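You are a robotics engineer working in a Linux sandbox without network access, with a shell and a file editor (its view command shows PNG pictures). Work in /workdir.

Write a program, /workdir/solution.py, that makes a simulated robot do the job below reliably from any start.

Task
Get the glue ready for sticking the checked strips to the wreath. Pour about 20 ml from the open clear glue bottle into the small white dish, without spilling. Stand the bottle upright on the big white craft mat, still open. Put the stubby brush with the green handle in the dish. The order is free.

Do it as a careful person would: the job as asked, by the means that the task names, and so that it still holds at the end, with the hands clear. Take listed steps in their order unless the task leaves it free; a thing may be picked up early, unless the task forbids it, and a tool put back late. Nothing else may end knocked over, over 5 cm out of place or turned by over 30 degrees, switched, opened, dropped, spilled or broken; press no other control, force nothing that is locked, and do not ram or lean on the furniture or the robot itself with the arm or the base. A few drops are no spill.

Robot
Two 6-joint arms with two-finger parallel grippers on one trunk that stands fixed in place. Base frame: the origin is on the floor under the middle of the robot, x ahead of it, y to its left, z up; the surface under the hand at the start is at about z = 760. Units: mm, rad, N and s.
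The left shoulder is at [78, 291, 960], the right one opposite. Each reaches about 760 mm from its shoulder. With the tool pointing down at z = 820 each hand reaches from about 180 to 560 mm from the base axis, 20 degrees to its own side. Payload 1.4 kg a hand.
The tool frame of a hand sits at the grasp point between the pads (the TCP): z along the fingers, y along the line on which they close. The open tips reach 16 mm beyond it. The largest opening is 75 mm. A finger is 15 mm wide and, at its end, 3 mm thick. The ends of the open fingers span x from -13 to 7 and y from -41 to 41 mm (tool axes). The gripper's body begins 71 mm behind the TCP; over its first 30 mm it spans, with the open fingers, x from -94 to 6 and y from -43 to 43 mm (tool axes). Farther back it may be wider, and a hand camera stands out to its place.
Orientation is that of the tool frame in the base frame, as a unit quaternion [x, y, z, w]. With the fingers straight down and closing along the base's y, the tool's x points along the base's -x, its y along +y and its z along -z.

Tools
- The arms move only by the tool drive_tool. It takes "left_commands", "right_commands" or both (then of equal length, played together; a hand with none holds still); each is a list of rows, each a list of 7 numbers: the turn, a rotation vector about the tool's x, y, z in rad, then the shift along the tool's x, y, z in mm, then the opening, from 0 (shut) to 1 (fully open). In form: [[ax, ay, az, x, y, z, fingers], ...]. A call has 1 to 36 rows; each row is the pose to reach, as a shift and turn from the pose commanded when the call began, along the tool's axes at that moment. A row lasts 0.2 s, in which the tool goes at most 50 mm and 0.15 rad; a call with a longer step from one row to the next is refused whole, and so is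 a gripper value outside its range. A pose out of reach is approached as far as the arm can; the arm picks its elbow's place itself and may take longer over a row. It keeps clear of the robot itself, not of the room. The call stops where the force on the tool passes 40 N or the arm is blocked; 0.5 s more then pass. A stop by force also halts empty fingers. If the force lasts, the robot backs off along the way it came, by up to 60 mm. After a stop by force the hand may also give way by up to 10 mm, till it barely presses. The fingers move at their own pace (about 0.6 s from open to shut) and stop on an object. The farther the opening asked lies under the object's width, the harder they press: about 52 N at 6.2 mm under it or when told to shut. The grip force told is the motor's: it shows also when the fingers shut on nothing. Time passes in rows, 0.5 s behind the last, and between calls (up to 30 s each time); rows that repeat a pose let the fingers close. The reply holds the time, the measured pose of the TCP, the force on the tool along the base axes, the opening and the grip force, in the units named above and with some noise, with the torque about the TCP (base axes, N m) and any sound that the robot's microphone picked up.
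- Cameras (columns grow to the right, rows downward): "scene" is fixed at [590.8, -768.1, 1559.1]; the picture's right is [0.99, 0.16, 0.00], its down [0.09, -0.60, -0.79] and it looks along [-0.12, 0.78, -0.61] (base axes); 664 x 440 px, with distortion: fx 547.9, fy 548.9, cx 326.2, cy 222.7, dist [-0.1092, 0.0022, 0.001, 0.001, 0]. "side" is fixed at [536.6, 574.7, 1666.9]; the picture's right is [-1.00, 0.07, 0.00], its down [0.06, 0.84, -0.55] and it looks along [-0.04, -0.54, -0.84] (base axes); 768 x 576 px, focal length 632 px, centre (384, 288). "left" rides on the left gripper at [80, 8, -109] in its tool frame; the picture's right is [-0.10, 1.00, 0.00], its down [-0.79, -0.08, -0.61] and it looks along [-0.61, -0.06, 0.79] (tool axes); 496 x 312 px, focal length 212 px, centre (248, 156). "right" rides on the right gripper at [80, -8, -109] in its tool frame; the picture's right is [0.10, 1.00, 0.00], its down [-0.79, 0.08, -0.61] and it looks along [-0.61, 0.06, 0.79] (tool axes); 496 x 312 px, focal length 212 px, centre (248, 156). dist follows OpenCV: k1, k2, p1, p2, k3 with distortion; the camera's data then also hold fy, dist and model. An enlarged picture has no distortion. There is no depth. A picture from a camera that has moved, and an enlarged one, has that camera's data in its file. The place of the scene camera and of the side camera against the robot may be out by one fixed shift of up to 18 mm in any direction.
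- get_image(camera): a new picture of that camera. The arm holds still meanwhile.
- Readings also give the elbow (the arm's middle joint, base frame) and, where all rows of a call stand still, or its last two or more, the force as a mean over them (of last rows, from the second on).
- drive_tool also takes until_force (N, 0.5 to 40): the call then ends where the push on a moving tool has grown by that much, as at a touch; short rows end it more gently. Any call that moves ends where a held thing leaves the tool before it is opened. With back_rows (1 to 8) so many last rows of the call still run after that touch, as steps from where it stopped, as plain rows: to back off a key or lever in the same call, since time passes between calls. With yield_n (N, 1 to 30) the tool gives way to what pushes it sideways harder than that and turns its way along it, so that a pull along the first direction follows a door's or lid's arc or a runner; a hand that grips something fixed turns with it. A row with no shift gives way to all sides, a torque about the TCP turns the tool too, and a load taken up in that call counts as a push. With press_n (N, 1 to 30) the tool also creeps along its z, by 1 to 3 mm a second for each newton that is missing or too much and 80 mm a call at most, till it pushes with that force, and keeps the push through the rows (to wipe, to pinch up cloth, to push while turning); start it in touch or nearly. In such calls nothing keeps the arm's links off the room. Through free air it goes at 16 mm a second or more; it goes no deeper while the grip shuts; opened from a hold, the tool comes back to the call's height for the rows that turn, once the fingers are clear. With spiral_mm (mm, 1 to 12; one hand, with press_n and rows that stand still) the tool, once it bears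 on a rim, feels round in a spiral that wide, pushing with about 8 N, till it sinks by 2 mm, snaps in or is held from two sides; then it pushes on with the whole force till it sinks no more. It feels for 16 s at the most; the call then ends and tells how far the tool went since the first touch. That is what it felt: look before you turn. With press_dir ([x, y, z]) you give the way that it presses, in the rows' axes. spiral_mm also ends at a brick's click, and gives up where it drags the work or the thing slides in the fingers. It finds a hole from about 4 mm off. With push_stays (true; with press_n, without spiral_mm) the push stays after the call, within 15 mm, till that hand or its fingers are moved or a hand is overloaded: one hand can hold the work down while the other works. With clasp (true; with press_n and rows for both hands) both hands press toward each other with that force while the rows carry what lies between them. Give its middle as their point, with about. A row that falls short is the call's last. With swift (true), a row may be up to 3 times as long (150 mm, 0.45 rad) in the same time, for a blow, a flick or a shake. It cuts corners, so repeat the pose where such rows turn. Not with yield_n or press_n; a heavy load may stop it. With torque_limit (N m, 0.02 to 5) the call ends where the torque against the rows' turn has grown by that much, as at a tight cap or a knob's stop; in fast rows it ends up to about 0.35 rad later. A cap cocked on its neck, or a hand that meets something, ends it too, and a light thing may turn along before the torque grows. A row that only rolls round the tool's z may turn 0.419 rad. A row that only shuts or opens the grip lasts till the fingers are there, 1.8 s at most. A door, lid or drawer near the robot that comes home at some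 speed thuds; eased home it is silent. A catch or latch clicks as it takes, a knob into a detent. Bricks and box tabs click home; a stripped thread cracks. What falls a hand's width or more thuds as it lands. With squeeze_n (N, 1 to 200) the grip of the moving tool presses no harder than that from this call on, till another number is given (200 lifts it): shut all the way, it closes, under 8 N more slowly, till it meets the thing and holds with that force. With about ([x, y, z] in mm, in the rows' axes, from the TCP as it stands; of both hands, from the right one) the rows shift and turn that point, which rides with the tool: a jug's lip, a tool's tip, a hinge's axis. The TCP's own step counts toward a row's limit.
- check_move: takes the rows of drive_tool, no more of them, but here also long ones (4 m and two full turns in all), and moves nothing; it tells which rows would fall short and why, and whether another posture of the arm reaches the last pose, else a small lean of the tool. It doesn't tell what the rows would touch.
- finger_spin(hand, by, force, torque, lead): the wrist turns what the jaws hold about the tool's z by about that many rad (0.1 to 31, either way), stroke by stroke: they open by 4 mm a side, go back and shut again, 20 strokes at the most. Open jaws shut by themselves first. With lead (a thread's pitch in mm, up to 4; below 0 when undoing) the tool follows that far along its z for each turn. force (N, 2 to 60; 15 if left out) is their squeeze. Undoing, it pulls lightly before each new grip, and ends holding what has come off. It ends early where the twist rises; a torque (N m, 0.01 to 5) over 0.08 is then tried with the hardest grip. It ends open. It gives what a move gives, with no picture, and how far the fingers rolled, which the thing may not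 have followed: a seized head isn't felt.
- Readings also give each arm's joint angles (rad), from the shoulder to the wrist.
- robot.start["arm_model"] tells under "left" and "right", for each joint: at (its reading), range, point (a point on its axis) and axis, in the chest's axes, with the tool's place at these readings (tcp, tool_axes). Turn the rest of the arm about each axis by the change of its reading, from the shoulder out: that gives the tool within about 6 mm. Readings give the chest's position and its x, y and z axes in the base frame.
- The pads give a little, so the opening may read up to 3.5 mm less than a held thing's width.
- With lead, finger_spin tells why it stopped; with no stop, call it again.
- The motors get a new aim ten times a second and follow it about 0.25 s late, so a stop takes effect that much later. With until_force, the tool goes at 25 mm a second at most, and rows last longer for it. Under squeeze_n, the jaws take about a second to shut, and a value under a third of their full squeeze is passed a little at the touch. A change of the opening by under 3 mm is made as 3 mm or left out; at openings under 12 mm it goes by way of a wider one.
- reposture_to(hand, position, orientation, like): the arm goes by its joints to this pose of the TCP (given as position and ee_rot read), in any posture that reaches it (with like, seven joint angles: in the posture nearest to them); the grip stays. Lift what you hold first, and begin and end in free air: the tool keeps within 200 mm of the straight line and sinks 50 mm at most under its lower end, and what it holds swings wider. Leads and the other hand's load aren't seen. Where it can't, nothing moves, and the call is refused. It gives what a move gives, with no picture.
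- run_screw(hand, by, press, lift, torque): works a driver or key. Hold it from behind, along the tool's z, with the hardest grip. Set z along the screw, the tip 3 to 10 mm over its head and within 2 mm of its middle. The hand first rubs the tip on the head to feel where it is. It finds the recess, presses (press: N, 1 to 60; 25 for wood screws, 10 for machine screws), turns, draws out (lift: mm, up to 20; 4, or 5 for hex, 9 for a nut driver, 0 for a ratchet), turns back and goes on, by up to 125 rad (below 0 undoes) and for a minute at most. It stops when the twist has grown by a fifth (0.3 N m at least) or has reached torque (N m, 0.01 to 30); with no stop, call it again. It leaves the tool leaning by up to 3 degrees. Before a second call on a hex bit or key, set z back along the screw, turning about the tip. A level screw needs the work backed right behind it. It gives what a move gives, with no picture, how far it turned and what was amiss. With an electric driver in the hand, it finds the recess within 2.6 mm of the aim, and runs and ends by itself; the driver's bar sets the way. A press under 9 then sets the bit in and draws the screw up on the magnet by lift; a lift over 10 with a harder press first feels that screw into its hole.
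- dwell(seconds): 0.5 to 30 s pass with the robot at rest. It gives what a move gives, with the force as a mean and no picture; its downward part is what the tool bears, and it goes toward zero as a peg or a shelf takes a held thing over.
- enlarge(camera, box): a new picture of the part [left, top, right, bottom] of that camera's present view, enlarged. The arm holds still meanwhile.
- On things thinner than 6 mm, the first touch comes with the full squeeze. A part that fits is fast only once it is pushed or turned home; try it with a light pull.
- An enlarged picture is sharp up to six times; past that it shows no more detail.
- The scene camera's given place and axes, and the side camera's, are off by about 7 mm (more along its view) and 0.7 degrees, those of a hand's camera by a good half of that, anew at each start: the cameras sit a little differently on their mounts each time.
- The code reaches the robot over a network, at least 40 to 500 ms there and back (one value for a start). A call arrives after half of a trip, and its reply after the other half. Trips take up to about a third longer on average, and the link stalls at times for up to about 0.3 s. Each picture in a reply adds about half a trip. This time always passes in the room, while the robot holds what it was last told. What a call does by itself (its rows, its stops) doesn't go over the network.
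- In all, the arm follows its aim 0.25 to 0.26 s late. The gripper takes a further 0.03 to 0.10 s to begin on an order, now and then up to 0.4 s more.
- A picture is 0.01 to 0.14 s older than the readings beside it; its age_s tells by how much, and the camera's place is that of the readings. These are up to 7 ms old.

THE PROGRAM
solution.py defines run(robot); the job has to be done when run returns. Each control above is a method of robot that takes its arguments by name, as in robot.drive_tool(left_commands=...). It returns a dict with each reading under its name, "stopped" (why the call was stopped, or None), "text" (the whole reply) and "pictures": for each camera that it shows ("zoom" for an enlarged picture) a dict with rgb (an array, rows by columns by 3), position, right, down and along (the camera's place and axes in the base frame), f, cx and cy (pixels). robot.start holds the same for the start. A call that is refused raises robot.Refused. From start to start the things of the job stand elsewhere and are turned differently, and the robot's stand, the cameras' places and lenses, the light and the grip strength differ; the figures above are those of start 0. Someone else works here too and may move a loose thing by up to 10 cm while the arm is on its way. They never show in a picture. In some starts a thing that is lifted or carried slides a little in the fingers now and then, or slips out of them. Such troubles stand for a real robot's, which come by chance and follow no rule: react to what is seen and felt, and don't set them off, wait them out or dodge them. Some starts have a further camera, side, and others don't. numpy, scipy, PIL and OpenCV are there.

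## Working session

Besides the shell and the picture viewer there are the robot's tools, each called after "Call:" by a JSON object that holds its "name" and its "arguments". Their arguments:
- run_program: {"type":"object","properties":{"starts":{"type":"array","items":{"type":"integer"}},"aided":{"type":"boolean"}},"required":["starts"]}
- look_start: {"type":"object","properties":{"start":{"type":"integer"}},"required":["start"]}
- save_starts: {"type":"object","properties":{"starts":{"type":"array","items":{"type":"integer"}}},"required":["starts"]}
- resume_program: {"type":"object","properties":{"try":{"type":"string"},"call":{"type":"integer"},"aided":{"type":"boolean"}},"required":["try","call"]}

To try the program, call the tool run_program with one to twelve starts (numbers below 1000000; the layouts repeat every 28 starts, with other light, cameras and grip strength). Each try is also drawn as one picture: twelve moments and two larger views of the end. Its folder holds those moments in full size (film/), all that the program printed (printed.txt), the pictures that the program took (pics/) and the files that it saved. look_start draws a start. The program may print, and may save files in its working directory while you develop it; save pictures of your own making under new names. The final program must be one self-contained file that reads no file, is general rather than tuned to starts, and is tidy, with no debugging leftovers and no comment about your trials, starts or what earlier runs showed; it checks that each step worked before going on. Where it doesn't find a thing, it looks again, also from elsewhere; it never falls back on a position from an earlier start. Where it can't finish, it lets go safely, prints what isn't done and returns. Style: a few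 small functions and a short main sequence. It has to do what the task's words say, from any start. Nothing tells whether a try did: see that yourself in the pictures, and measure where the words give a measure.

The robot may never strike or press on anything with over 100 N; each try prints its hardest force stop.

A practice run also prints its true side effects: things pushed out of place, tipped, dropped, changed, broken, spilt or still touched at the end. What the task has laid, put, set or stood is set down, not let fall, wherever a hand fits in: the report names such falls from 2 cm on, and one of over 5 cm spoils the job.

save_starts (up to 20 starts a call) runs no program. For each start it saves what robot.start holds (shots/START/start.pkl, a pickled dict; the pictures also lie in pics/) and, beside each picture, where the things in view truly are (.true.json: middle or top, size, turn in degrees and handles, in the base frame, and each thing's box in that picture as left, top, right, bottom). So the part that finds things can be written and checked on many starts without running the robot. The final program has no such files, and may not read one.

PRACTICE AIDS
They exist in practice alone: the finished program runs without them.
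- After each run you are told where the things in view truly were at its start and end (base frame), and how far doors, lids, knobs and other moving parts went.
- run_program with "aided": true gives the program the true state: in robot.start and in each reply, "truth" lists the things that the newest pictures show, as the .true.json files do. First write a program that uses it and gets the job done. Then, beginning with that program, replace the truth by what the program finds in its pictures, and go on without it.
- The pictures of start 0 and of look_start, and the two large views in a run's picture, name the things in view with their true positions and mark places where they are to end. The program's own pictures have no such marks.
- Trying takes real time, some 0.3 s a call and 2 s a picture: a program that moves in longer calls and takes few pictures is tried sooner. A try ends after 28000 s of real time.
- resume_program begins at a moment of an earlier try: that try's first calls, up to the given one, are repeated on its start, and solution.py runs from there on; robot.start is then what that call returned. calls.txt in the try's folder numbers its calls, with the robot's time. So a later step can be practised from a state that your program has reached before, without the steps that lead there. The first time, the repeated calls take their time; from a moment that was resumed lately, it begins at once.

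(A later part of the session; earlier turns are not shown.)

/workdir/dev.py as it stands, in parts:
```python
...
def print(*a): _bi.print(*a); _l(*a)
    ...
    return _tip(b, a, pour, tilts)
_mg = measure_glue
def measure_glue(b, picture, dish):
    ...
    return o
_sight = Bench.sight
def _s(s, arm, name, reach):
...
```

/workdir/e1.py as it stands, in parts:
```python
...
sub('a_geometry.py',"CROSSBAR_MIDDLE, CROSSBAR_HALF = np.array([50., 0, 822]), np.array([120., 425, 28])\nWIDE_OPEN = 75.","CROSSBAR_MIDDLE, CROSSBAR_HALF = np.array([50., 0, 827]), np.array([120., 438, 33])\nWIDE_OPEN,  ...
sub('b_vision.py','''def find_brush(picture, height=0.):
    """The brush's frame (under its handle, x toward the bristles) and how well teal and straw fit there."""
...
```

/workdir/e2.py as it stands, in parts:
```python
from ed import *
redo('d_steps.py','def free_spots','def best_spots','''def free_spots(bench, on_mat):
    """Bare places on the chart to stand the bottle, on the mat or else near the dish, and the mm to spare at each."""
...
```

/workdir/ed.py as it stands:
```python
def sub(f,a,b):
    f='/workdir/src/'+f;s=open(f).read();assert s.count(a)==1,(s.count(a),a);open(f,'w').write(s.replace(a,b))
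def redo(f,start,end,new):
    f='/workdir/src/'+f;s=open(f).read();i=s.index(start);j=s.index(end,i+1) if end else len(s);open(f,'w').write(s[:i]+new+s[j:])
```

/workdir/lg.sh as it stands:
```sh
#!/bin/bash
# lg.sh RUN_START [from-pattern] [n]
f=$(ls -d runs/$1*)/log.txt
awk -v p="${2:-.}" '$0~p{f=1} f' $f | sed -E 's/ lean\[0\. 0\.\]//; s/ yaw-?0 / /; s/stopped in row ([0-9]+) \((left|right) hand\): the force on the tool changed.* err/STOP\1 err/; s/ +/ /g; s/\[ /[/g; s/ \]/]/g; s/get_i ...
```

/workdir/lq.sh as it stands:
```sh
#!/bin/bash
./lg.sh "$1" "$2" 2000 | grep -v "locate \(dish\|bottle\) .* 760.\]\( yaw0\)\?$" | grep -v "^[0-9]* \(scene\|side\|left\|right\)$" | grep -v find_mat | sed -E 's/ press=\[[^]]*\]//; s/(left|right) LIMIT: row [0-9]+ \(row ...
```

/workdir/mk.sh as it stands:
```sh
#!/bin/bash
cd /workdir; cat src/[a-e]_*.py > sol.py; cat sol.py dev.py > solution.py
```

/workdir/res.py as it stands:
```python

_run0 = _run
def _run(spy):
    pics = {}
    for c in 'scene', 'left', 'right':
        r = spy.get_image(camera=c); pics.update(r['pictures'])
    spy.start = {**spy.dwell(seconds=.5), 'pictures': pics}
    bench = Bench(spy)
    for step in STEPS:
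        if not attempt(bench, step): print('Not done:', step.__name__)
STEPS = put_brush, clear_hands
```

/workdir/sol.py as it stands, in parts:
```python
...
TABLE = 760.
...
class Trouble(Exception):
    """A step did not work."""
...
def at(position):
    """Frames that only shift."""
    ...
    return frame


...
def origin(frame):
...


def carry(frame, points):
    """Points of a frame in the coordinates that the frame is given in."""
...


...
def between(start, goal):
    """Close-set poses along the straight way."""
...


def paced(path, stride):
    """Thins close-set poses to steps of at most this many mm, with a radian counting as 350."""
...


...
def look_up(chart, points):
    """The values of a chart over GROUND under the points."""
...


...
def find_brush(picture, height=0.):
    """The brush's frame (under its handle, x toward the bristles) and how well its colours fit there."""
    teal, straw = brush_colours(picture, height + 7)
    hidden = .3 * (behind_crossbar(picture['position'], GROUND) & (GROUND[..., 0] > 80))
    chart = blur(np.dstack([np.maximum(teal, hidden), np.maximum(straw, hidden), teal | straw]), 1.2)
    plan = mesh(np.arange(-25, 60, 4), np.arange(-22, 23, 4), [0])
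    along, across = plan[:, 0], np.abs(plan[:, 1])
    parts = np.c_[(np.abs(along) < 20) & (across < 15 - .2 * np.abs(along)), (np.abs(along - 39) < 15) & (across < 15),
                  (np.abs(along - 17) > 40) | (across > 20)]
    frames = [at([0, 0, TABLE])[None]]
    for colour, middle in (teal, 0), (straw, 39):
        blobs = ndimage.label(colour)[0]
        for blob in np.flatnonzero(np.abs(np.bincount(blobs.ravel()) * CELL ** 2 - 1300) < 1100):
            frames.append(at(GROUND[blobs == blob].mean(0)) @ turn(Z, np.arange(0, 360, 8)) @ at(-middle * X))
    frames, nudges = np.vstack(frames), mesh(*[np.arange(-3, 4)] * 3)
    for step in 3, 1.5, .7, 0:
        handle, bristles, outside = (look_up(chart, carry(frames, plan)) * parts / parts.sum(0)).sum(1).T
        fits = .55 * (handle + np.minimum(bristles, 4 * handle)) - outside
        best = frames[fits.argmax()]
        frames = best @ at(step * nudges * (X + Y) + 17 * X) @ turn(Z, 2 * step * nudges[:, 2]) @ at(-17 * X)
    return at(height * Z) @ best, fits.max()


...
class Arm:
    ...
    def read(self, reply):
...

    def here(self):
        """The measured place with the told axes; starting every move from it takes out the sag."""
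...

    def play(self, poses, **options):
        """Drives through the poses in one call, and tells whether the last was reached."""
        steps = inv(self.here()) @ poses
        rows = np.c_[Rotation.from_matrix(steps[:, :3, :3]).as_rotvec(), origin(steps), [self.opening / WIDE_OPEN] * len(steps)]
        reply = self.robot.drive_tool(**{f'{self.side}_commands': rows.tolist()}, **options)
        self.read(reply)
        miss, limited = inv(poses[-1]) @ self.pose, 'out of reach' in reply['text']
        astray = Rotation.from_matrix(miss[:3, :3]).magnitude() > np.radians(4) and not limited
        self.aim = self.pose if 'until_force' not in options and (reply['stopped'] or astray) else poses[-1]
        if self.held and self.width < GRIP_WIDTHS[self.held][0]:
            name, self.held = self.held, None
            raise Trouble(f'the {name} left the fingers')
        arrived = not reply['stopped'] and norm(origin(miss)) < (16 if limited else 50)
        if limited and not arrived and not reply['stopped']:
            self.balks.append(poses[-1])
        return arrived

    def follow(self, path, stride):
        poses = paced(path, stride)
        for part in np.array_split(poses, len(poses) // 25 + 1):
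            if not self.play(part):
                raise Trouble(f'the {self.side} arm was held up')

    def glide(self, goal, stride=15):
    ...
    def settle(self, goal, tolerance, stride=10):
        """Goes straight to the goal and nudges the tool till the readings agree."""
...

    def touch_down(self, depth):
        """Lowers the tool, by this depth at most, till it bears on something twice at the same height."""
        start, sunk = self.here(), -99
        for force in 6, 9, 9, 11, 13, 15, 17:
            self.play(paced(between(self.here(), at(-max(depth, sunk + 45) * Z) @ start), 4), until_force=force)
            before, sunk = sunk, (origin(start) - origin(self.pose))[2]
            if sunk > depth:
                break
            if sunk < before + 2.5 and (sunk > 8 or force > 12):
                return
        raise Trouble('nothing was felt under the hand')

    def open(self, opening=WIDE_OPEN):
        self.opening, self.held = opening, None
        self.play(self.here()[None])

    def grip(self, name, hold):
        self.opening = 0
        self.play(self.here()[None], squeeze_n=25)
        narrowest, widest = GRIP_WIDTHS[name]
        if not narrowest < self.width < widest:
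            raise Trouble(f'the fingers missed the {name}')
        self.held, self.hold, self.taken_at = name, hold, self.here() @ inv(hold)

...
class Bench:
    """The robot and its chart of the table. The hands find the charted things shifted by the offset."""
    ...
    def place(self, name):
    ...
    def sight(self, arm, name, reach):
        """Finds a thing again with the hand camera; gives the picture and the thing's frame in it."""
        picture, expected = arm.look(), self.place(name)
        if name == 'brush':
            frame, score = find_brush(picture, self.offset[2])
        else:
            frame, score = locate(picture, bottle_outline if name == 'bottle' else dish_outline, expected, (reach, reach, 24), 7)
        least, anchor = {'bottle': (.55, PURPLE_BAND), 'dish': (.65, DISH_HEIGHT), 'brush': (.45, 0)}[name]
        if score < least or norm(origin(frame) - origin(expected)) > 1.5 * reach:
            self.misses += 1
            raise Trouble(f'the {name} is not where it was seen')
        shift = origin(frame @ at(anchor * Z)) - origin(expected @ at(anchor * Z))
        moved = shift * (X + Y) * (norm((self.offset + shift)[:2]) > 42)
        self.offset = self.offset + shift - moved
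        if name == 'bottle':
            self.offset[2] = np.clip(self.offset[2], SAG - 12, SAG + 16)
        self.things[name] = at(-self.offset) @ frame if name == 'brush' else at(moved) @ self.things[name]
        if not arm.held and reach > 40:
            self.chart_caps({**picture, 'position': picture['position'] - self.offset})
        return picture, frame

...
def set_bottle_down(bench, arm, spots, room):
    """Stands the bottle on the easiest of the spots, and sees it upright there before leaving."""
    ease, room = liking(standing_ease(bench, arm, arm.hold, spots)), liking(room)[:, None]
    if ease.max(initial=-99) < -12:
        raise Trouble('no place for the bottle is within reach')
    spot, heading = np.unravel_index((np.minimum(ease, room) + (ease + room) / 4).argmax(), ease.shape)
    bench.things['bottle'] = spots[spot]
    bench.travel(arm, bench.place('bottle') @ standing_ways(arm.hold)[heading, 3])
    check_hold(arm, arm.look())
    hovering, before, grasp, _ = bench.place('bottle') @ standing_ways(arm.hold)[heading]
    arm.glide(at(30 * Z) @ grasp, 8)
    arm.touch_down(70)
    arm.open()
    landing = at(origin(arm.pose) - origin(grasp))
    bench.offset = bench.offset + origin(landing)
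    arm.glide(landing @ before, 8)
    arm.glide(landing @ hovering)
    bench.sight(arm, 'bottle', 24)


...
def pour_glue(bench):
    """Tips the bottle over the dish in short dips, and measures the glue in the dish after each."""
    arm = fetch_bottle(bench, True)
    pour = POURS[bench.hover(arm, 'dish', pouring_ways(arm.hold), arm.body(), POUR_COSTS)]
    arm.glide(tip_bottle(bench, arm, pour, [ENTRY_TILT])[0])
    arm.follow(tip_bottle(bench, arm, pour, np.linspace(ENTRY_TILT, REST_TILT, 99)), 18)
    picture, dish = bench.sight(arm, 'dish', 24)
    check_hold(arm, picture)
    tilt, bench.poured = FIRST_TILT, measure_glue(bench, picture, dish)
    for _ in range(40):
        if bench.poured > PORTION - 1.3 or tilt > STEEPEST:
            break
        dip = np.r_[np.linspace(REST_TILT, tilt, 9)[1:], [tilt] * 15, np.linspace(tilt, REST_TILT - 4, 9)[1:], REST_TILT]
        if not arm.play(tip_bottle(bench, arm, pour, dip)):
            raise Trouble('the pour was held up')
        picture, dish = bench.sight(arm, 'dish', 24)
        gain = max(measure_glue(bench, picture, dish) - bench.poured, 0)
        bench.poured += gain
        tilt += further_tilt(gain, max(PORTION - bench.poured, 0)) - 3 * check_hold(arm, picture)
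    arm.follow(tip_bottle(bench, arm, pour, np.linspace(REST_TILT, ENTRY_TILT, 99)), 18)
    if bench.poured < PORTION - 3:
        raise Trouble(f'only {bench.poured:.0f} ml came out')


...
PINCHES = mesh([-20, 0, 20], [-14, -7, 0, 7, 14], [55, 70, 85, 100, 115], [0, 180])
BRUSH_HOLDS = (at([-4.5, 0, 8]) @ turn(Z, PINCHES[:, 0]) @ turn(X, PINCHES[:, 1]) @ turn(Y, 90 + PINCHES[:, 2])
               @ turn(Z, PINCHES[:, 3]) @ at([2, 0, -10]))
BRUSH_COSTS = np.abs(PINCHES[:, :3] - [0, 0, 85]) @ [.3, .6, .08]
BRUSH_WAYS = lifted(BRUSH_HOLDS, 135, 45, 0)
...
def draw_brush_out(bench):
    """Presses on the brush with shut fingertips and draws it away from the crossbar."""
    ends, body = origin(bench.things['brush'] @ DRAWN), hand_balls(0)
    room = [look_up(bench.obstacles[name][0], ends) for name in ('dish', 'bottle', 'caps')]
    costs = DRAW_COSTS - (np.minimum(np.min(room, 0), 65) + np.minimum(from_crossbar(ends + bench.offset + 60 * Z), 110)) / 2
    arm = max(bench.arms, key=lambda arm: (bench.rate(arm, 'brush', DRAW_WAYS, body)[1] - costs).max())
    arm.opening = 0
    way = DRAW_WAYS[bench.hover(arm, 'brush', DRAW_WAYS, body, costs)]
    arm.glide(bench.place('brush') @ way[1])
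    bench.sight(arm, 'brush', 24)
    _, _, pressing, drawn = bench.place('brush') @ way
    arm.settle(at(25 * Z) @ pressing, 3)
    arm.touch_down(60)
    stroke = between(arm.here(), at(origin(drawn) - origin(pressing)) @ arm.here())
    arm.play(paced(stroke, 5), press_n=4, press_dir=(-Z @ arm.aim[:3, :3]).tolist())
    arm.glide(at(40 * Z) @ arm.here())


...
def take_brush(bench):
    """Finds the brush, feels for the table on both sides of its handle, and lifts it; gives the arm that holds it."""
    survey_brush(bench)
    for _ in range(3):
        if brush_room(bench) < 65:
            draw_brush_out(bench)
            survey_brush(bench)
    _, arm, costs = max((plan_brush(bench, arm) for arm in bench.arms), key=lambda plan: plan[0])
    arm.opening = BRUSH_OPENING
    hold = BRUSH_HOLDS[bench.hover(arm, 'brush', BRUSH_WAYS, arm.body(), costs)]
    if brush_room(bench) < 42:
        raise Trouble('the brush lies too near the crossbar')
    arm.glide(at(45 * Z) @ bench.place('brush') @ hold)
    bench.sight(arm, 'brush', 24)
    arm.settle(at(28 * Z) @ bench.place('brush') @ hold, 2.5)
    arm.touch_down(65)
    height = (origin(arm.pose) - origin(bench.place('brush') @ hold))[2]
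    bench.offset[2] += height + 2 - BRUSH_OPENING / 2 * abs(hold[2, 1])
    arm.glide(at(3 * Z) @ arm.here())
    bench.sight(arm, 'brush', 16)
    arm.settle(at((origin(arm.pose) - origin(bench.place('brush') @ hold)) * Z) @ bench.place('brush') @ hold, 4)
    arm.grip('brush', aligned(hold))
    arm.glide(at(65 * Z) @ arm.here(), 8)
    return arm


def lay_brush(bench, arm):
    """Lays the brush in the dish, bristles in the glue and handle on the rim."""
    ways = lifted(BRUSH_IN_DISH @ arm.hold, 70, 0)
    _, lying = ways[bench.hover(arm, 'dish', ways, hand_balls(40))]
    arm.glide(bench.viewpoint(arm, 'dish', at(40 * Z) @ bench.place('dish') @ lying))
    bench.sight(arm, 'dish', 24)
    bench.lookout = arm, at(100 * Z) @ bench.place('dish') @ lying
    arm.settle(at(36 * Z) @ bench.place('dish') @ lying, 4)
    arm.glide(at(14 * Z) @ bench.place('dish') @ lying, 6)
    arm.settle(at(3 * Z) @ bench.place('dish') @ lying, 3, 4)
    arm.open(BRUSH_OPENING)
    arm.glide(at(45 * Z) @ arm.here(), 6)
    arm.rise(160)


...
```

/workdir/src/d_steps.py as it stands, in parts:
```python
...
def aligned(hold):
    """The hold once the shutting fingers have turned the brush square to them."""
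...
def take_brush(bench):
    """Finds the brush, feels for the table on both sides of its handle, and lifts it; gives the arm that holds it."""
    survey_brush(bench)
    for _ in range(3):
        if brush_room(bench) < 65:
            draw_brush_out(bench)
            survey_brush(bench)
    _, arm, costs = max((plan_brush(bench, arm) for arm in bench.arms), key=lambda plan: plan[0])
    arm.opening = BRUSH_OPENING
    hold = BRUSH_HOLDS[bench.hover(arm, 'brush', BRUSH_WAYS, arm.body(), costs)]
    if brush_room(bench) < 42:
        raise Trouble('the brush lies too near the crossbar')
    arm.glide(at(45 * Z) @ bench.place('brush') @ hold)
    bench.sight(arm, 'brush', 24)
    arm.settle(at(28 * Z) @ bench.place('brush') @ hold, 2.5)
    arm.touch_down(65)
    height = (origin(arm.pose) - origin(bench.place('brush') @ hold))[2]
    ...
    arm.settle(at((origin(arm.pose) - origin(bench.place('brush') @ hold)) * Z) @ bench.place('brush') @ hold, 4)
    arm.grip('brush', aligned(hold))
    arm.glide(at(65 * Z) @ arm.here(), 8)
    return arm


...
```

View /workdir/v/b.png

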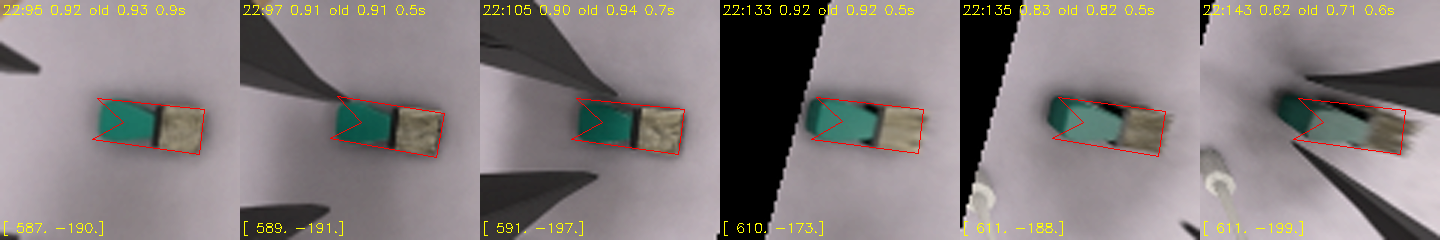

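View /workdir/v/a.png

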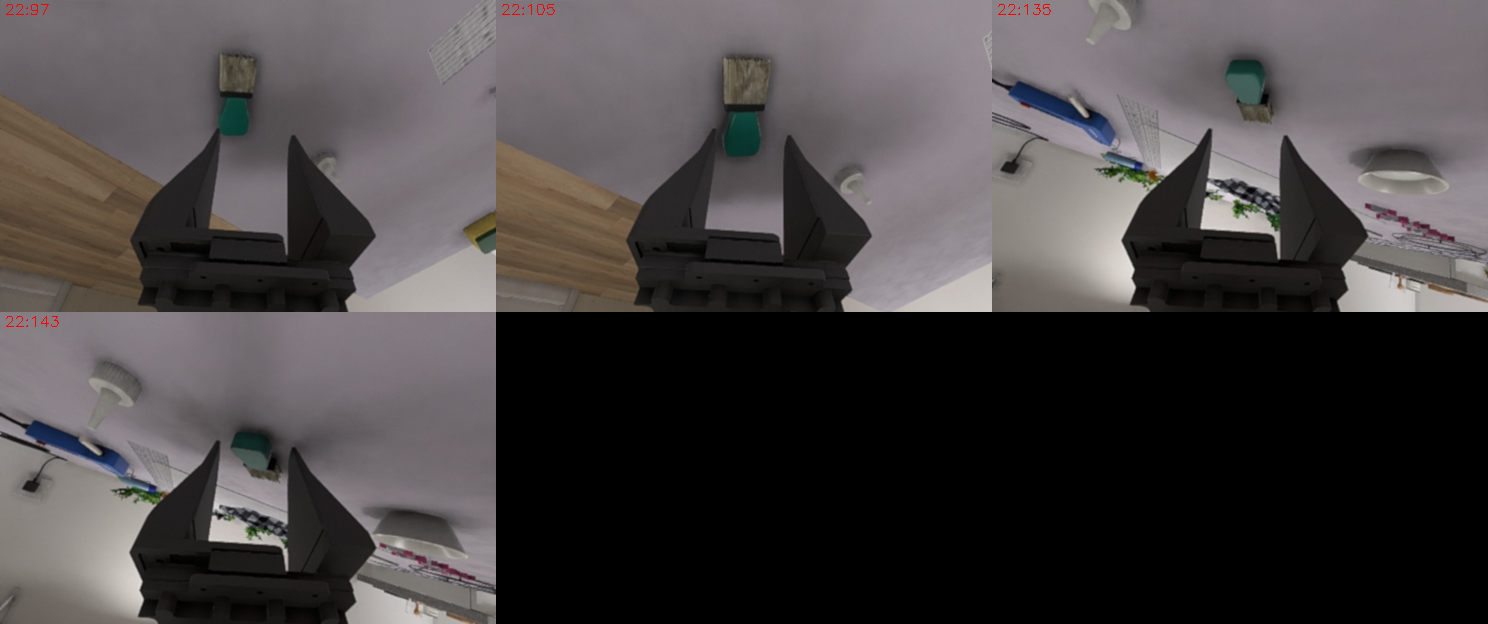

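```bash
cd /workdir && cp -r src src_v4 && cp sol.py sol_v4.py && python3 - <<'EOF'
from ed import *
# 1 touch down by pressing
redo('c_arm.py','    def touch_down(self, depth):','    def open(self', '''    def press(self, poses, **options):
        """Drives through the poses while the tool creeps down till it bears lightly on something."""
        return self.play(poses, press_n=3, press_dir=(-Z @ self.aim[:3, :3]).tolist(), **options)

    def touch_down(self, depth):
        """Lowers the tool, by about this depth at most, till it sinks no more."""
        lowest = origin(self.pose)[2] - depth
        while origin(self.pose)[2] > lowest:
            before = origin(self.pose)[2]
            self.press(np.array([self.here()] * 18))
            if origin(self.pose)[2] > before - 2:
                return
        raise Trouble('nothing was felt under the hand')

''')
sub('c_arm.py','''        self.play(self.here()[None], squeeze_n=25)
''','''        if name == 'brush':
            self.press(np.array([self.here()] * 12), squeeze_n=12)
        else:
            self.play(self.here()[None], squeeze_n=25)
''')
sub('c_arm.py',"self.aim = self.pose if 'until_force' not in options and (reply['stopped'] or astray) else poses[-1]","self.aim = self.pose if reply['stopped'] or astray and not options else poses[-1]")
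sub('c_arm.py','''            if not self.play(part):
''','''            if not self.play(np.vstack([paced(between(self.here(), part[0]), 45), part[1:]])):
''')
sub('d_steps.py',"arm.play(paced(stroke, 5), press_n=4, press_dir=(-Z @ arm.aim[:3, :3]).tolist())","arm.press(paced(stroke, 5))")
sub('d_steps.py',"arm.settle(at(3 * Z) @ bench.place('dish') @ lying, 3, 4)","arm.settle(at(6 * Z) @ bench.place('dish') @ lying, 6, 4)")
sub('d_steps.py',"""    arm.open()
    landing = at(origin(arm.pose) - origin(grasp))
""","""    landing = at(origin(arm.pose) - origin(grasp))
    arm.open()
""")
sub('d_steps.py',"""            raise Trouble('the pour was held up')
""","""            raise Trouble('the pour was held up')
        bench.robot.dwell(seconds=3)
""")
sub('d_steps.py',"BRUSH_COSTS = np.abs(PINCHES[:, :3] - [0, 0, 85]) @ [.3, .6, .08]","""CAMERA_HEIGHTS = carry(BRUSH_HOLDS, np.array([[80, 0, -109]]))[:, 0, 2]
BRUSH_COSTS = np.abs(PINCHES[:, :3] - [0, 0, 85]) @ [.3, .7, .08] + np.maximum(110 - CAMERA_HEIGHTS, 0) / 6""")
sub('d_steps.py',"""    arm.glide(at(3 * Z) @ arm.here())
    bench.sight(arm, 'brush', 16)""","""    bench.sight(arm, 'brush', 16)""")
sub('b_vision.py',"""        handle, bristles, outside = (look_up(chart, carry(frames, plan)) * parts / parts.sum(0)).sum(1).T
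        fits = .55 * (handle + np.minimum(bristles, 4 * handle)) - outside
""","""        points = carry(frames, plan)
        slant = 6 * (points - picture['position']) / (picture['position'][2] - TABLE - height)
        top, foot = look_up(chart, points + slant), look_up(chart, points - slant)
        seen = np.where([1, 1, 0], (2 * top + foot) / 3, np.minimum(top, foot))
        handle, bristles, outside = (seen * parts / parts.sum(0)).sum(1).T
        fits = .55 * (handle + np.minimum(bristles, 4 * handle)) - outside
""")
s=open('dev.py').read();i=s.index('_mg = measure_glue');j=s.index('_sight = Bench.sight');open('dev.py','w').write(s[:i]+s[j:])
EOF
./mk.sh && sed -i 's/sol_v3/sol_v4/' y7.py y8.py && python3 y8.py 018_start22:95,97,105,133,135,143 && python3 y7.py; python3 -c "
from sol import *
print(np.unique(np.c_[PINCHES[:,2:],CAMERA_HEIGHTS.round()][(PINCHES[:,:2]==0).all(1)],axis=0))"
```

```text
113.84579706192017
true 79 [0.47 0.78 0.87 0.9  0.96] yaw err [ 2.2  5.  53. ] vs old [ 2.39  3.85 17.06]
false [0.41 0.41 0.43 0.46 0.47 0.48 0.48 0.53]
(18, 'scene') [  0.47   0.51  13.54 -53.    17.06   0.24]
(30, 'scene') [  0.39   0.34 231.57 172.2   86.78   0.39]
(34, 'scene') [  0.67   0.8   19.58 -18.6    5.32   0.22]
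[[ 55.   0.  58.]
 [ 55. 180. 153.]
 [ 70.   0.  92.]
 [ 70. 180. 148.]
 [ 85.   0. 119.]
 [ 85. 180. 134.]
 [100.   0. 139.]
 [100. 180. 111.]
 [115.   0. 151.]
 [115. 180.  81.]]
```

View /workdir/v/a.png

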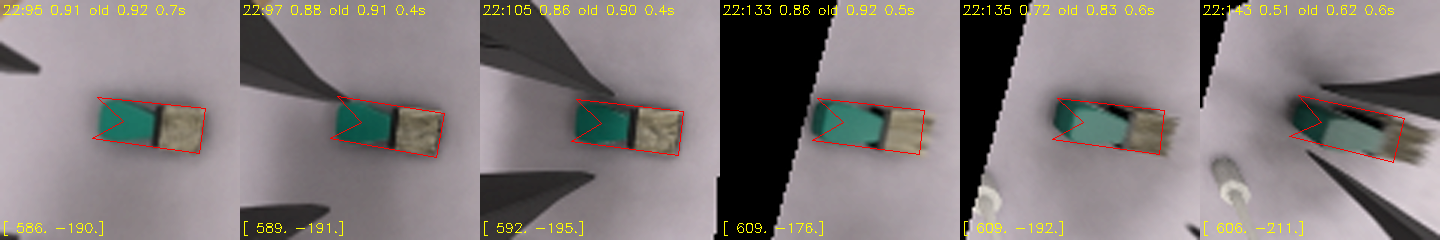

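```bash
cd /workdir && cp src_v4/b_vision.py src/b_vision.py && ./mk.sh && cat res.py >> solution.py && grep -n "" runs/018_start22/calls.txt | sed -n 86,96p | cut -c1-120
```

```text
86:86 249.2 s drive_tool
87:87 251.2 s drive_tool
88:88 251.5 s get_image
89:89 257.1 s drive_tool
90:90 257.4 s get_image
91:91 262.8 s get_image
92:92 268.1 s get_image
93:93 273.2 s get_image
94:94 284.9 s drive_tool
95:95 285.2 s get_image
96:96 288.6 s drive_tool
```

Call:
{"name": "resume_program", "arguments": {"try": "018_start22", "call": 91, "aided": true}}

```text
start 22: the program ran to its end; ended at 336 s after 38 calls; force stops 0; side effects: none; picture: runs/020_start22/film.png
truly, at the start (base frame, mm): tacky glue bottle middle [640.0, -29.0, 818.0], turned 63.0 degrees; glue dish middle [487.0, -63.0, 775.0], turned 6.0 degrees; craft mat middle [764.0, 273.0, 761.0], turned -45.0 degrees; stubby brush middle [582.0, -189.0, 767.0], turned 87.0 degrees; third clamp jaw middle [363.0, 270.0, 765.0], turned to -0.0 degrees (shut 0.0, open 34.0); spring clamp middle [376.0, 268.0, 765.0], turned 67.0 degrees; spring clamp middle [452.0, 176.0, 765.0], turned -30.0 degrees; spring clamp middle [419.0, 235.0, 765.0], turned 21.0 degrees; fourth clamp jaw middle [411.0, 247.0, 765.0], turned to -0.0 degrees (shut 0.0, open 34.0); fifth clamp jaw middle [455.0, 189.0, 765.0], turned to -0.0 degrees (shut 0.0, open 34.0); spring clamp middle [342.0, 312.0, 765.0], turned 33.0 degrees; second clamp jaw middle [331.0, 321.0, 765.0], turned to -0.0 degrees (shut 0.0, open 34.0); spring clamp middle [305.0, 345.0, 765.0], turned 55.0 degrees; first clamp jaw middle [292.0, 350.0, 765.0], turned to -0.0 degrees (shut 0.0, open 34.0)
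truly, at the end (base frame, mm): tacky glue bottle middle [555.0, 315.0, 820.0], turned 15.0 degrees; glue dish middle [487.0, -63.0, 775.0], turned 6.0 degrees; craft mat middle [764.0, 273.0, 761.0], turned -45.0 degrees; stubby brush middle [497.0, -61.0, 785.0], turned 179.0 degrees; wire wreath ring middle [247.0, 502.0, 767.0], turned -33.0 degrees; fabric strip middle [196.0, 744.0, 762.0], its own corners [[41.0, 566.0, 762.0], [394.0, 872.0, 760.0], [371.0, 907.0, 760.0], [12.0, 595.0, 765.0]], 100% lying open; first clamp jaw middle [292.0, 350.0, 765.0], turned to -0.0 degrees (shut 0.0, open 34.0); stringy fabric strip middle [274.0, 715.0, 762.0], its own corners [[107.0, 550.0, 760.0], [482.0, 831.0, 763.0], [460.0, 866.0, 761.0], [77.0, 579.0, 765.0]], 100% lying open; spring clamp middle [305.0, 345.0, 765.0], turned 55.0 degrees; fabric strip middle [174.0, 822.0, 762.0], its own corners [[24.0, 638.0, 762.0], [360.0, 967.0, 760.0], [333.0, 999.0, 760.0], [-5.0, 668.0, 760.0]], 100% lying open; white edge string middle [316.0, 691.0, 761.0]; second clamp jaw middle [331.0, 321.0, 765.0], turned to -0.0 degrees (shut 0.0, open 34.0); spring clamp middle [342.0, 312.0, 765.0], turned 33.0 degrees
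truly, parts that move: third clamp jaw turns from 0 (shut) to 34 (open) degrees: -0 at the start, -0 to -0 on the way, -0 at the end; fourth clamp jaw turns from 0 (shut) to 34 (open) degrees: -0 at the start, -0 to -0 on the way, -0 at the end; fifth clamp jaw turns from 0 (shut) to 34 (open) degrees: -0 at the start, -0 to -0 on the way, -0 at the end; second clamp jaw turns from 0 (shut) to 34 (open) degrees: -0 at the start, -0 to -0 on the way, -0 at the end; first clamp jaw turns from 0 (shut) to 34 (open) degrees: -0 at the start, -0 to -0 on the way, -0 at the end; glue stick slides from 0 (shut) to 60 (open) mm: 0 at the start, 0 to 0 on the way, 0 at the end; glue gun switch slides from 0 (shut) to 6 (open) mm: -0 at the start, -0 to -0 on the way, -0 at the end; glue gun trigger turns from 0 (shut) to 17 (open) degrees: -0 at the start, -0 to -0 on the way, -0 at the end
```

```bash
cd /workdir && ./lq.sh 020_start22 . 60
```

```text
zoom tacky glue bottle
1 enlarge side bottle[555 315 820]/15/0 dish[487 -63 775]/6/0 brush[582 -189 767]/87/0 mat[764 273 761]/-45/0
5 dwell None
> find_brush 0.95 [573.2 -217.1 760.] yaw87
7 t276 r 24r [570 -223 920] F [4 -1 2] w 49.8 err [-1 -2 1] 0.4d
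8 right cap[693 -268 779]/-45/0
> find_brush 0.92 [586.7 -206. 766.] yaw83
> offset [13.5 11.1 6.] view 1.00
> hover brush right 65 [0 -7 85 180] ease [13.1 43.6 13.4]
9 t280 r 7r [590 -209 838] F [-5 -1 1] w 49.8 err [5 0 9] 0.9d
> find_brush 0.90 [587.7 -208.5 766.] yaw83
> offset [14.6 8.6 6.] view 1.00
11 t282 r 3r [586 -210 810] F [1 1 2] w 49.8 err [0 1 -2] 0.7d
12 t287 r 18r [587 -210 780] F [1 0 6] w 49.8 press=3 err [1 0 -30] 1.0d
13 t291 r 18r [587 -210 780] F [1 0 8] w 49.8 press=3 err [0 0 0] 1.0d
> find_brush 0.94 [588.5 -213.9 760.9] yaw80
> offset [15.3 3.2 0.9] view 1.00
15 t293 r 2r [588 -214 780] F [2 1 6] w 49.8 err [1 3 0] 1.7d
16 t298 r 12r [588 -214 778] F [-2 0 6] w 30.0 press=3 squee=12 err [0 0 -2] 2.0d
17 t301 r 9r [579 -216 809] F [0 0 -3] w 30.0 err [-10 -3 -34] 1.5d
18 t307 r 24r [472 -18 889] F [-2 -2 -2] w 30.0 err [5 -1 6] 1.2d
19 right brush[462 -13 871]/-179/36
> locate dish 1.19 [481.4 -57.2 754.8] lean[2.4 -2.2] yaw0
> offset [4.6 17.7 -5.3] view 0.67
> hover dish right 23 ease [76.9 7.]
20 t310 r 5r [482 -62 846] F [7 6 -1] w 30.0 err [-4 0 0] 1.1d
21 right brush[471 -56 829]/-178/36
> locate dish 0.99 [488.2 -61.3 754.5] lean[1.7 -2.8] yaw0
> offset [11.1 13.3 -5.5] view 0.83
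22 t312 r 3r [509 -66 850] F [-6 -3 0] w 30.0 err [2 0 8] 0.3d
23 t313 r 1r [511 -65 847] F [3 1 2] w 30.0 err [3 1 4] 0.5d
24 t314 r 1r [505 -68 838] F [1 2 1] w 30.0 err [-2 -2 -4] 0.4d
25 t315 r 1r [506 -67 840] F [-4 -3 0] w 30.0 err [-2 -1 -2] 0.5d
26 t316 r 4r [511 -64 828] F [0 0 2] w 30.0 err [4 2 8] 0.4d
27 t318 r 5r [508 -66 812] F [1 0 2] w 30.0 err [1 0 -1] 0.4d
28 t320 r 1r [508 -66 810] F [2 0 2] w 50.1 err [0 0 -1] 0.4d
29 t322 r 8r [502 -69 842] F [0 0 -5] w 50.1 err [-6 -3 -14] 1.2d
30 t324 r 7r [503 -68 918] F [-4 -2 -4] w 50.1 err [1 0 -2] 1.3d
31 t326 r 3r [452 -67 913] F [4 2 1] w 50.1 err [5 -1 6] 1.1d
32 right brush[497 -61 785]/179/29
> locate dish 0.92 [483.3 -58. 754.] lean[1.6 -1.2] yaw0
> brush_is_in_dish True
33 t328 r 3r [451 -68 936] F [-1 0 -3] w 50.1 err [-1 -1 -4] 1.0d
34 t332 r 13r [361 -484 972] F [4 -2 2] w 50.1 err [2 0 9] 0.2d
35 t335 r 12r [-16 -511 978] F [-1 -4 1] w 50.1 err [-4 -1 1] 0.5d
zoom tacky glue bottle
37 enlarge scene bottle[555 315 820]/15/0 dish[487 -63 775]/6/0 brush[497 -61 785]/179/29 mat[764 273 761]/-45/0
zoom glue dish
38 enlarge scene bottle[555 315 820]/15/0 dish[487 -63 775]/6/0 brush[497 -61 785]/179/29 mat[764 273 761]/-45/0
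```

```bash
cd /workdir && python3 - <<'EOF'
from ed import *
sub('d_steps.py',"""    arm.grip('brush', aligned(hold))
    arm.glide(at(65 * Z) @ arm.here(), 8)""","""    arm.grip('brush', aligned(hold))
    arm.settle(at(60 * Z) @ arm.here(), 20, 8)""")
EOF
./mk.sh
```

```text
(no output)
```

Call:
{"name": "run_program", "arguments": {"starts": [31,41,29,34,40,43], "aided": true}}

```text
start 31: the program ran to its end; ended at 328 s after 130 calls; force stops 0; side effects: none; picture: runs/021_start31/film.png
truly, at the start (base frame, mm): tacky glue bottle middle [730.0, -48.0, 818.0], turned -96.0 degrees; glue dish middle [438.0, -5.0, 775.0], turned -127.0 degrees; craft mat middle [764.0, 273.0, 761.0], turned -45.0 degrees; stubby brush middle [579.0, -220.0, 767.0], turned 18.0 degrees; third clamp jaw middle [363.0, 270.0, 765.0], turned to -0.0 degrees (shut 0.0, open 34.0); spring clamp middle [377.0, 268.0, 765.0], turned 67.0 degrees; spring clamp middle [420.0, 235.0, 765.0], turned 21.0 degrees; fourth clamp jaw middle [411.0, 246.0, 765.0], turned to -0.0 degrees (shut 0.0, open 34.0); spring clamp middle [452.0, 175.0, 765.0], turned -30.0 degrees; fifth clamp jaw middle [455.0, 189.0, 765.0], turned to -0.0 degrees (shut 0.0, open 34.0); spring clamp middle [342.0, 312.0, 765.0], turned 33.0 degrees; second clamp jaw middle [331.0, 321.0, 765.0], turned to -0.0 degrees (shut 0.0, open 34.0); spring clamp middle [305.0, 345.0, 765.0], turned 55.0 degrees; first clamp jaw middle [292.0, 350.0, 765.0], turned to -0.0 degrees (shut 0.0, open 34.0); wire wreath ring middle [247.0, 502.0, 767.0], turned -33.0 degrees
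truly, at the end (base frame, mm): tacky glue bottle middle [546.0, 321.0, 820.0], turned -145.0 degrees; glue dish middle [436.0, 1.0, 775.0], turned -127.0 degrees; craft mat middle [764.0, 273.0, 761.0], turned -45.0 degrees; stubby brush middle [442.0, -5.0, 785.0], turned 133.0 degrees; wire wreath ring middle [247.0, 502.0, 767.0], turned -33.0 degrees; fabric strip middle [196.0, 744.0, 762.0], its own corners [[41.0, 566.0, 762.0], [394.0, 872.0, 760.0], [371.0, 907.0, 760.0], [13.0, 595.0, 765.0]], 100% lying open; first clamp jaw middle [292.0, 350.0, 765.0], turned to -0.0 degrees (shut 0.0, open 34.0); stringy fabric strip middle [274.0, 715.0, 762.0], its own corners [[107.0, 550.0, 760.0], [483.0, 831.0, 763.0], [460.0, 865.0, 761.0], [77.0, 579.0, 765.0]], 100% lying open; spring clamp middle [305.0, 345.0, 765.0], turned 55.0 degrees; fabric strip middle [174.0, 822.0, 762.0], its own corners [[24.0, 638.0, 762.0], [361.0, 967.0, 760.0], [333.0, 999.0, 760.0], [-5.0, 668.0, 760.0]], 100% lying open; second clamp jaw middle [331.0, 321.0, 765.0], turned to -0.0 degrees (shut 0.0, open 34.0)
truly, parts that move: third clamp jaw turns from 0 (shut) to 34 (open) degrees: -0 at the start, -0 to -0 on the way, -0 at the end; fourth clamp jaw turns from 0 (shut) to 34 (open) degrees: -0 at the start, -0 to -0 on the way, -0 at the end; fifth clamp jaw turns from 0 (shut) to 34 (open) degrees: -0 at the start, -0 to -0 on the way, -0 at the end; second clamp jaw turns from 0 (shut) to 34 (open) degrees: -0 at the start, -0 to -0 on the way, -0 at the end; first clamp jaw turns from 0 (shut) to 34 (open) degrees: -0 at the start, -0 to -0 on the way, -0 at the end; glue stick slides from 0 (shut) to 60 (open) mm: 0 at the start, 0 to 0 on the way, 0 at the end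; glue gun trigger turns from 0 (shut) to 17 (open) degrees: -0 at the start, -0 to -0 on the way, -0 at the end; glue gun switch slides from 0 (shut) to 6 (open) mm: -0 at the start, -0 to -0 on the way, -0 at the end
pour_glue: the bottle is out of reach
The dish holds about 19.7 ml of glue.

start 41: the program ran to its end; ended at 313 s after 114 calls; force stops 0; side effects: none; picture: runs/021_start41/film.png
truly, at the start (base frame, mm): tacky glue bottle middle [400.0, -291.0, 818.0], turned 120.0 degrees; glue dish middle [314.0, 115.0, 775.0], turned -88.0 degrees; craft mat middle [733.0, 52.0, 761.0], turned -90.0 degrees; stubby brush middle [211.0, -40.0, 767.0], turned 161.0 degrees; spring clamp middle [443.0, 205.0, 765.0], turned -75.0 degrees; fifth clamp jaw middle [455.0, 212.0, 765.0], turned to -0.0 degrees (shut 0.0, open 34.0); glue bottle cap middle [300.0, -280.0, 779.0], turned -90.0 degrees; spring clamp middle [463.0, 270.0, 765.0], turned -24.0 degrees; fourth clamp jaw middle [465.0, 283.0, 765.0], turned to -0.0 degrees (shut 0.0, open 34.0); spring clamp middle [456.0, 323.0, 765.0], turned 22.0 degrees; third clamp jaw middle [448.0, 334.0, 765.0], turned to -0.0 degrees (shut 0.0, open 34.0); glue stick middle [523.0, -348.0, 774.0], slid to 0.0 (shut 0.0, open 60.0); spring clamp middle [462.0, 379.0, 765.0], turned -12.0 degrees; sponge middle [460.0, -725.0, 776.0]; second clamp jaw middle [462.0, 393.0, 765.0], turned to -0.0 degrees (shut 0.0, open 34.0); spring clamp middle [460.0, 428.0, 765.0], turned 10.0 degrees
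truly, at the end (base frame, mm): tacky glue bottle middle [598.0, -164.0, 820.0], turned -104.0 degrees; glue dish middle [314.0, 115.0, 775.0], turned -88.0 degrees; craft mat middle [733.0, 52.0, 761.0], turned -90.0 degrees; stubby brush middle [307.0, 121.0, 785.0], turned -47.0 degrees; glue bottle cap middle [300.0, -280.0, 779.0], turned -90.0 degrees
truly, parts that move: fifth clamp jaw turns from 0 (shut) to 34 (open) degrees: -0 at the start, -0 to -0 on the way, -0 at the end; fourth clamp jaw turns from 0 (shut) to 34 (open) degrees: -0 at the start, -0 to -0 on the way, -0 at the end; third clamp jaw turns from 0 (shut) to 34 (open) degrees: -0 at the start, -0 to -0 on the way, -0 at the end; glue stick slides from 0 (shut) to 60 (open) mm: 0 at the start, 0 to 0 on the way, 0 at the end; second clamp jaw turns from 0 (shut) to 34 (open) degrees: -0 at the start, -0 to -0 on the way, -0 at the end; glue gun trigger turns from 0 (shut) to 17 (open) degrees: -0 at the start, -0 to -0 on the way, -0 at the end; first clamp jaw turns from 0 (shut) to 34 (open) degrees: -0 at the start, -0 to -0 on the way, -0 at the end
The dish holds about 19.1 ml of glue.

start 29: the program ran to its end; ended at 282 s after 107 calls; force stops 0; side effects: none; picture: runs/021_start29/film.png
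truly, at the start (base frame, mm): tacky glue bottle middle [358.0, -175.0, 818.0], turned 5.0 degrees; glue dish middle [473.0, -27.0, 775.0], turned -119.0 degrees; craft mat middle [783.0, 52.0, 761.0], turned -90.0 degrees; stubby brush middle [262.0, -7.0, 767.0], turned 80.0 degrees; glue bottle cap middle [350.0, -280.0, 779.0], turned -90.0 degrees; spring clamp middle [493.0, 205.0, 765.0], turned -75.0 degrees; fifth clamp jaw middle [505.0, 212.0, 765.0], turned to -0.0 degrees (shut 0.0, open 34.0); spring clamp middle [513.0, 270.0, 765.0], turned -24.0 degrees; glue stick middle [573.0, -348.0, 774.0], slid to 0.0 (shut 0.0, open 60.0); fourth clamp jaw middle [515.0, 283.0, 765.0], turned to -0.0 degrees (shut 0.0, open 34.0); spring clamp middle [506.0, 323.0, 765.0], turned 22.0 degrees; third clamp jaw middle [498.0, 334.0, 765.0], turned to -0.0 degrees (shut 0.0, open 34.0)
truly, at the end (base frame, mm): tacky glue bottle middle [625.0, -152.0, 820.0], turned 7.0 degrees; glue dish middle [473.0, -27.0, 775.0], turned -119.0 degrees; craft mat middle [784.0, 52.0, 761.0], turned -90.0 degrees; stubby brush middle [469.0, -18.0, 785.0], turned -74.0 degrees
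truly, parts that move: fifth clamp jaw turns from 0 (shut) to 34 (open) degrees: -0 at the start, -0 to -0 on the way, -0 at the end; glue stick slides from 0 (shut) to 60 (open) mm: 0 at the start, 0 to 0 on the way, 0 at the end; fourth clamp jaw turns from 0 (shut) to 34 (open) degrees: -0 at the start, -0 to -0 on the way, -0 at the end; third clamp jaw turns from 0 (shut) to 34 (open) degrees: -0 at the start, -0 to -0 on the way, -0 at the end; glue gun trigger turns from 0 (shut) to 17 (open) degrees: -0 at the start, -0 to -0 on the way, -0 at the end; glue gun switch slides from 0 (shut) to 6 (open) mm: -0 at the start, -0 to -0 on the way, -0 at the end
put_brush: the brush is not where it was seen
The dish holds about 20.3 ml of glue.

start 34: the program ran to its end; ended at 2554 s after 779 calls; force stops 0; side effects: tacky glue tipped; spilled 27 ml or g; something was spilt; picture: runs/021_start34/film.png
truly, at the start (base frame, mm): tacky glue bottle middle [361.0, -59.0, 818.0], turned 153.0 degrees; glue dish middle [392.0, 84.0, 775.0], turned 66.0 degrees; craft mat middle [783.0, 52.0, 761.0], turned -90.0 degrees; stubby brush middle [290.0, -141.0, 767.0], turned 150.0 degrees; glue bottle cap middle [350.0, -280.0, 779.0], turned -90.0 degrees; spring clamp middle [493.0, 205.0, 765.0], turned -75.0 degrees; fifth clamp jaw middle [505.0, 212.0, 765.0], turned to -0.0 degrees (shut 0.0, open 34.0); spring clamp middle [513.0, 270.0, 765.0], turned -24.0 degrees; fourth clamp jaw middle [515.0, 283.0, 765.0], turned to -0.0 degrees (shut 0.0, open 34.0); spring clamp middle [506.0, 323.0, 765.0], turned 22.0 degrees; third clamp jaw middle [498.0, 334.0, 765.0], turned to -0.0 degrees (shut 0.0, open 34.0); spring clamp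 middle [512.0, 379.0, 765.0], turned -12.0 degrees; glue stick middle [573.0, -348.0, 774.0], slid to 0.0 (shut 0.0, open 60.0); second clamp jaw middle [512.0, 393.0, 765.0], turned to -0.0 degrees (shut 0.0, open 34.0); spring clamp middle [510.0, 428.0, 765.0], turned 10.0 degrees; first clamp jaw middle [504.0, 441.0, 765.0], turned to -0.0 degrees (shut 0.0, open 34.0)
truly, at the end (base frame, mm): tacky glue bottle middle [344.0, -41.0, 783.0], turned 47.0 degrees; glue dish middle [417.0, 48.0, 775.0], turned 56.0 degrees; craft mat middle [783.0, 52.0, 761.0], turned -90.0 degrees; stubby brush middle [423.0, 56.0, 785.0], turned -119.0 degrees
truly, parts that move: fifth clamp jaw turns from 0 (shut) to 34 (open) degrees: -0 at the start, -0 to -0 on the way, -0 at the end; fourth clamp jaw turns from 0 (shut) to 34 (open) degrees: -0 at the start, -0 to -0 on the way, -0 at the end; third clamp jaw turns from 0 (shut) to 34 (open) degrees: -0 at the start, -0 to -0 on the way, -0 at the end; glue stick slides from 0 (shut) to 60 (open) mm: 0 at the start, 0 to 0 on the way, 0 at the end; second clamp jaw turns from 0 (shut) to 34 (open) degrees: -0 at the start, -0 to -0 on the way, -0 at the end; first clamp jaw turns from 0 (shut) to 34 (open) degrees: -0 at the start, -0 to -0 on the way, -0 at the end; glue gun switch slides from 0 (shut) to 6 (open) mm: -0 at the start, -0 to -0 on the way, -0 at the end; glue gun trigger turns from 0 (shut) to 17 (open) degrees: -0 at the start, -0 to -0 on the way, -0 at the end
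pour_glue: only 15 ml came out
pour_glue: the fingers missed the bottle
pour_glue: the bottle is not where it was seen
pour_glue: the fingers missed the bottle
pour_glue: the fingers missed the bottle
pour_glue: the fingers missed the bottle
pour_glue: the fingers missed the bottle
pour_glue: the bottle is not where it was seen
Not done: pour glue
stand_bottle: the bottle is not where it was seen
stand_bottle: the bottle is not where it was seen
stand_bottle: the bottle is not where it was seen
stand_bottle: the bottle is not where it was seen
stand_bottle: the bottle is not where it was seen
stand_bottle: the bottle is not where it was seen
stand_bottle: the bottle is not where it was seen
stand_bottle: the bottle is not where it was seen
Not done: stand bottle
put_brush: the right arm was held up
clear_hands: the brush left the fingers
put_brush: the dish is out of reach
put_brush: the dish is not where it was seen
The dish holds about 15.0 ml of glue.

start 40: the program ran to its end; ended at 335 s after 115 calls; force stops 0; side effects: none; picture: runs/021_start40/film.png
truly, at the start (base frame, mm): tacky glue bottle middle [411.0, -243.0, 818.0], turned 42.0 degrees; glue dish middle [344.0, 83.0, 775.0], turned 128.0 degrees; craft mat middle [783.0, 52.0, 761.0], turned -90.0 degrees; stubby brush middle [314.0, -82.0, 767.0], turned 31.0 degrees; spring clamp middle [493.0, 205.0, 765.0], turned -75.0 degrees; glue bottle cap middle [350.0, -280.0, 779.0], turned -90.0 degrees; fifth clamp jaw middle [505.0, 212.0, 765.0], turned to -0.0 degrees (shut 0.0, open 34.0); spring clamp middle [513.0, 270.0, 765.0], turned -24.0 degrees; fourth clamp jaw middle [515.0, 283.0, 765.0], turned to -0.0 degrees (shut 0.0, open 34.0); spring clamp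 middle [506.0, 323.0, 765.0], turned 22.0 degrees; third clamp jaw middle [498.0, 334.0, 765.0], turned to -0.0 degrees (shut 0.0, open 34.0); spring clamp middle [512.0, 379.0, 765.0], turned -12.0 degrees; second clamp jaw middle [512.0, 393.0, 765.0], turned to -0.0 degrees (shut 0.0, open 34.0); glue stick middle [573.0, -348.0, 774.0], slid to 0.0 (shut 0.0, open 60.0); sponge middle [510.0, -725.0, 776.0]; spring clamp middle [510.0, 428.0, 765.0], turned 10.0 degrees
truly, at the end (base frame, mm): tacky glue bottle middle [626.0, -162.0, 820.0], turned -86.0 degrees; glue dish middle [344.0, 83.0, 775.0], turned 129.0 degrees; craft mat middle [783.0, 52.0, 761.0], turned -90.0 degrees; stubby brush middle [342.0, 75.0, 785.0], turned 78.0 degrees
truly, parts that move: fifth clamp jaw turns from 0 (shut) to 34 (open) degrees: -0 at the start, -0 to -0 on the way, -0 at the end; fourth clamp jaw turns from 0 (shut) to 34 (open) degrees: -0 at the start, -0 to -0 on the way, -0 at the end; third clamp jaw turns from 0 (shut) to 34 (open) degrees: -0 at the start, -0 to -0 on the way, -0 at the end; second clamp jaw turns from 0 (shut) to 34 (open) degrees: -0 at the start, -0 to -0 on the way, -0 at the end; glue stick slides from 0 (shut) to 60 (open) mm: 0 at the start, 0 to 0 on the way, 0 at the end; glue gun trigger turns from 0 (shut) to 17 (open) degrees: -0 at the start, -0 to -0 on the way, -0 at the end; glue gun switch slides from 0 (shut) to 6 (open) mm: -0 at the start, -0 to -0 on the way, -0 at the end; first clamp jaw turns from 0 (shut) to 34 (open) degrees: -0 at the start, -0 to -0 on the way, -0 at the end
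The dish holds about 20.3 ml of glue.

start 43: the program ran to its end; ended at 298 s after 118 calls; force stops 0; side effects: none; picture: runs/021_start43/film.png
truly, at the start (base frame, mm): tacky glue bottle middle [417.0, -203.0, 818.0], turned -141.0 degrees; glue dish middle [382.0, 127.0, 775.0], turned -153.0 degrees; craft mat middle [783.0, 52.0, 761.0], turned -90.0 degrees; stubby brush middle [278.0, -214.0, 767.0], turned -170.0 degrees; spring clamp middle [493.0, 205.0, 765.0], turned -75.0 degrees; fifth clamp jaw middle [505.0, 212.0, 765.0], turned to -0.0 degrees (shut 0.0, open 34.0); glue bottle cap middle [350.0, -280.0, 779.0], turned -90.0 degrees; spring clamp middle [513.0, 270.0, 765.0], turned -24.0 degrees; fourth clamp jaw middle [515.0, 283.0, 765.0], turned to -0.0 degrees (shut 0.0, open 34.0); spring clamp middle [506.0, 323.0, 765.0], turned 22.0 degrees; third clamp jaw middle [498.0, 334.0, 765.0], turned to -0.0 degrees (shut 0.0, open 34.0); spring clamp middle [512.0, 379.0, 765.0], turned -12.0 degrees; second clamp jaw middle [512.0, 393.0, 765.0], turned to -0.0 degrees (shut 0.0, open 34.0); glue stick middle [573.0, -348.0, 774.0], slid to 0.0 (shut 0.0, open 60.0); spring clamp middle [510.0, 428.0, 765.0], turned 10.0 degrees; sponge middle [510.0, -725.0, 776.0]
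truly, at the end (base frame, mm): tacky glue bottle middle [643.0, -146.0, 820.0], turned -122.0 degrees; glue dish middle [382.0, 130.0, 775.0], turned -156.0 degrees; craft mat middle [784.0, 52.0, 761.0], turned -90.0 degrees; stubby brush middle [383.0, 121.0, 785.0], turned 101.0 degrees
truly, parts that move: fifth clamp jaw turns from 0 (shut) to 34 (open) degrees: -0 at the start, -0 to -0 on the way, -0 at the end; fourth clamp jaw turns from 0 (shut) to 34 (open) degrees: -0 at the start, -0 to -0 on the way, -0 at the end; third clamp jaw turns from 0 (shut) to 34 (open) degrees: -0 at the start, -0 to -0 on the way, -0 at the end; second clamp jaw turns from 0 (shut) to 34 (open) degrees: -0 at the start, -0 to -0 on the way, -0 at the end; glue stick slides from 0 (shut) to 60 (open) mm: 0 at the start, 0 to 0 on the way, 0 at the end; glue gun trigger turns from 0 (shut) to 17 (open) degrees: -0 at the start, -0 to -0 on the way, -0 at the end; first clamp jaw turns from 0 (shut) to 34 (open) degrees: -0 at the start, -0 to -0 on the way, -0 at the end; glue gun switch slides from 0 (shut) to 6 (open) mm: -0 at the start, -0 to -0 on the way, -0 at the end
put_brush: the right arm was held up
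clear_hands: the brush left the fingers
The dish holds about 19.1 ml of glue.
```

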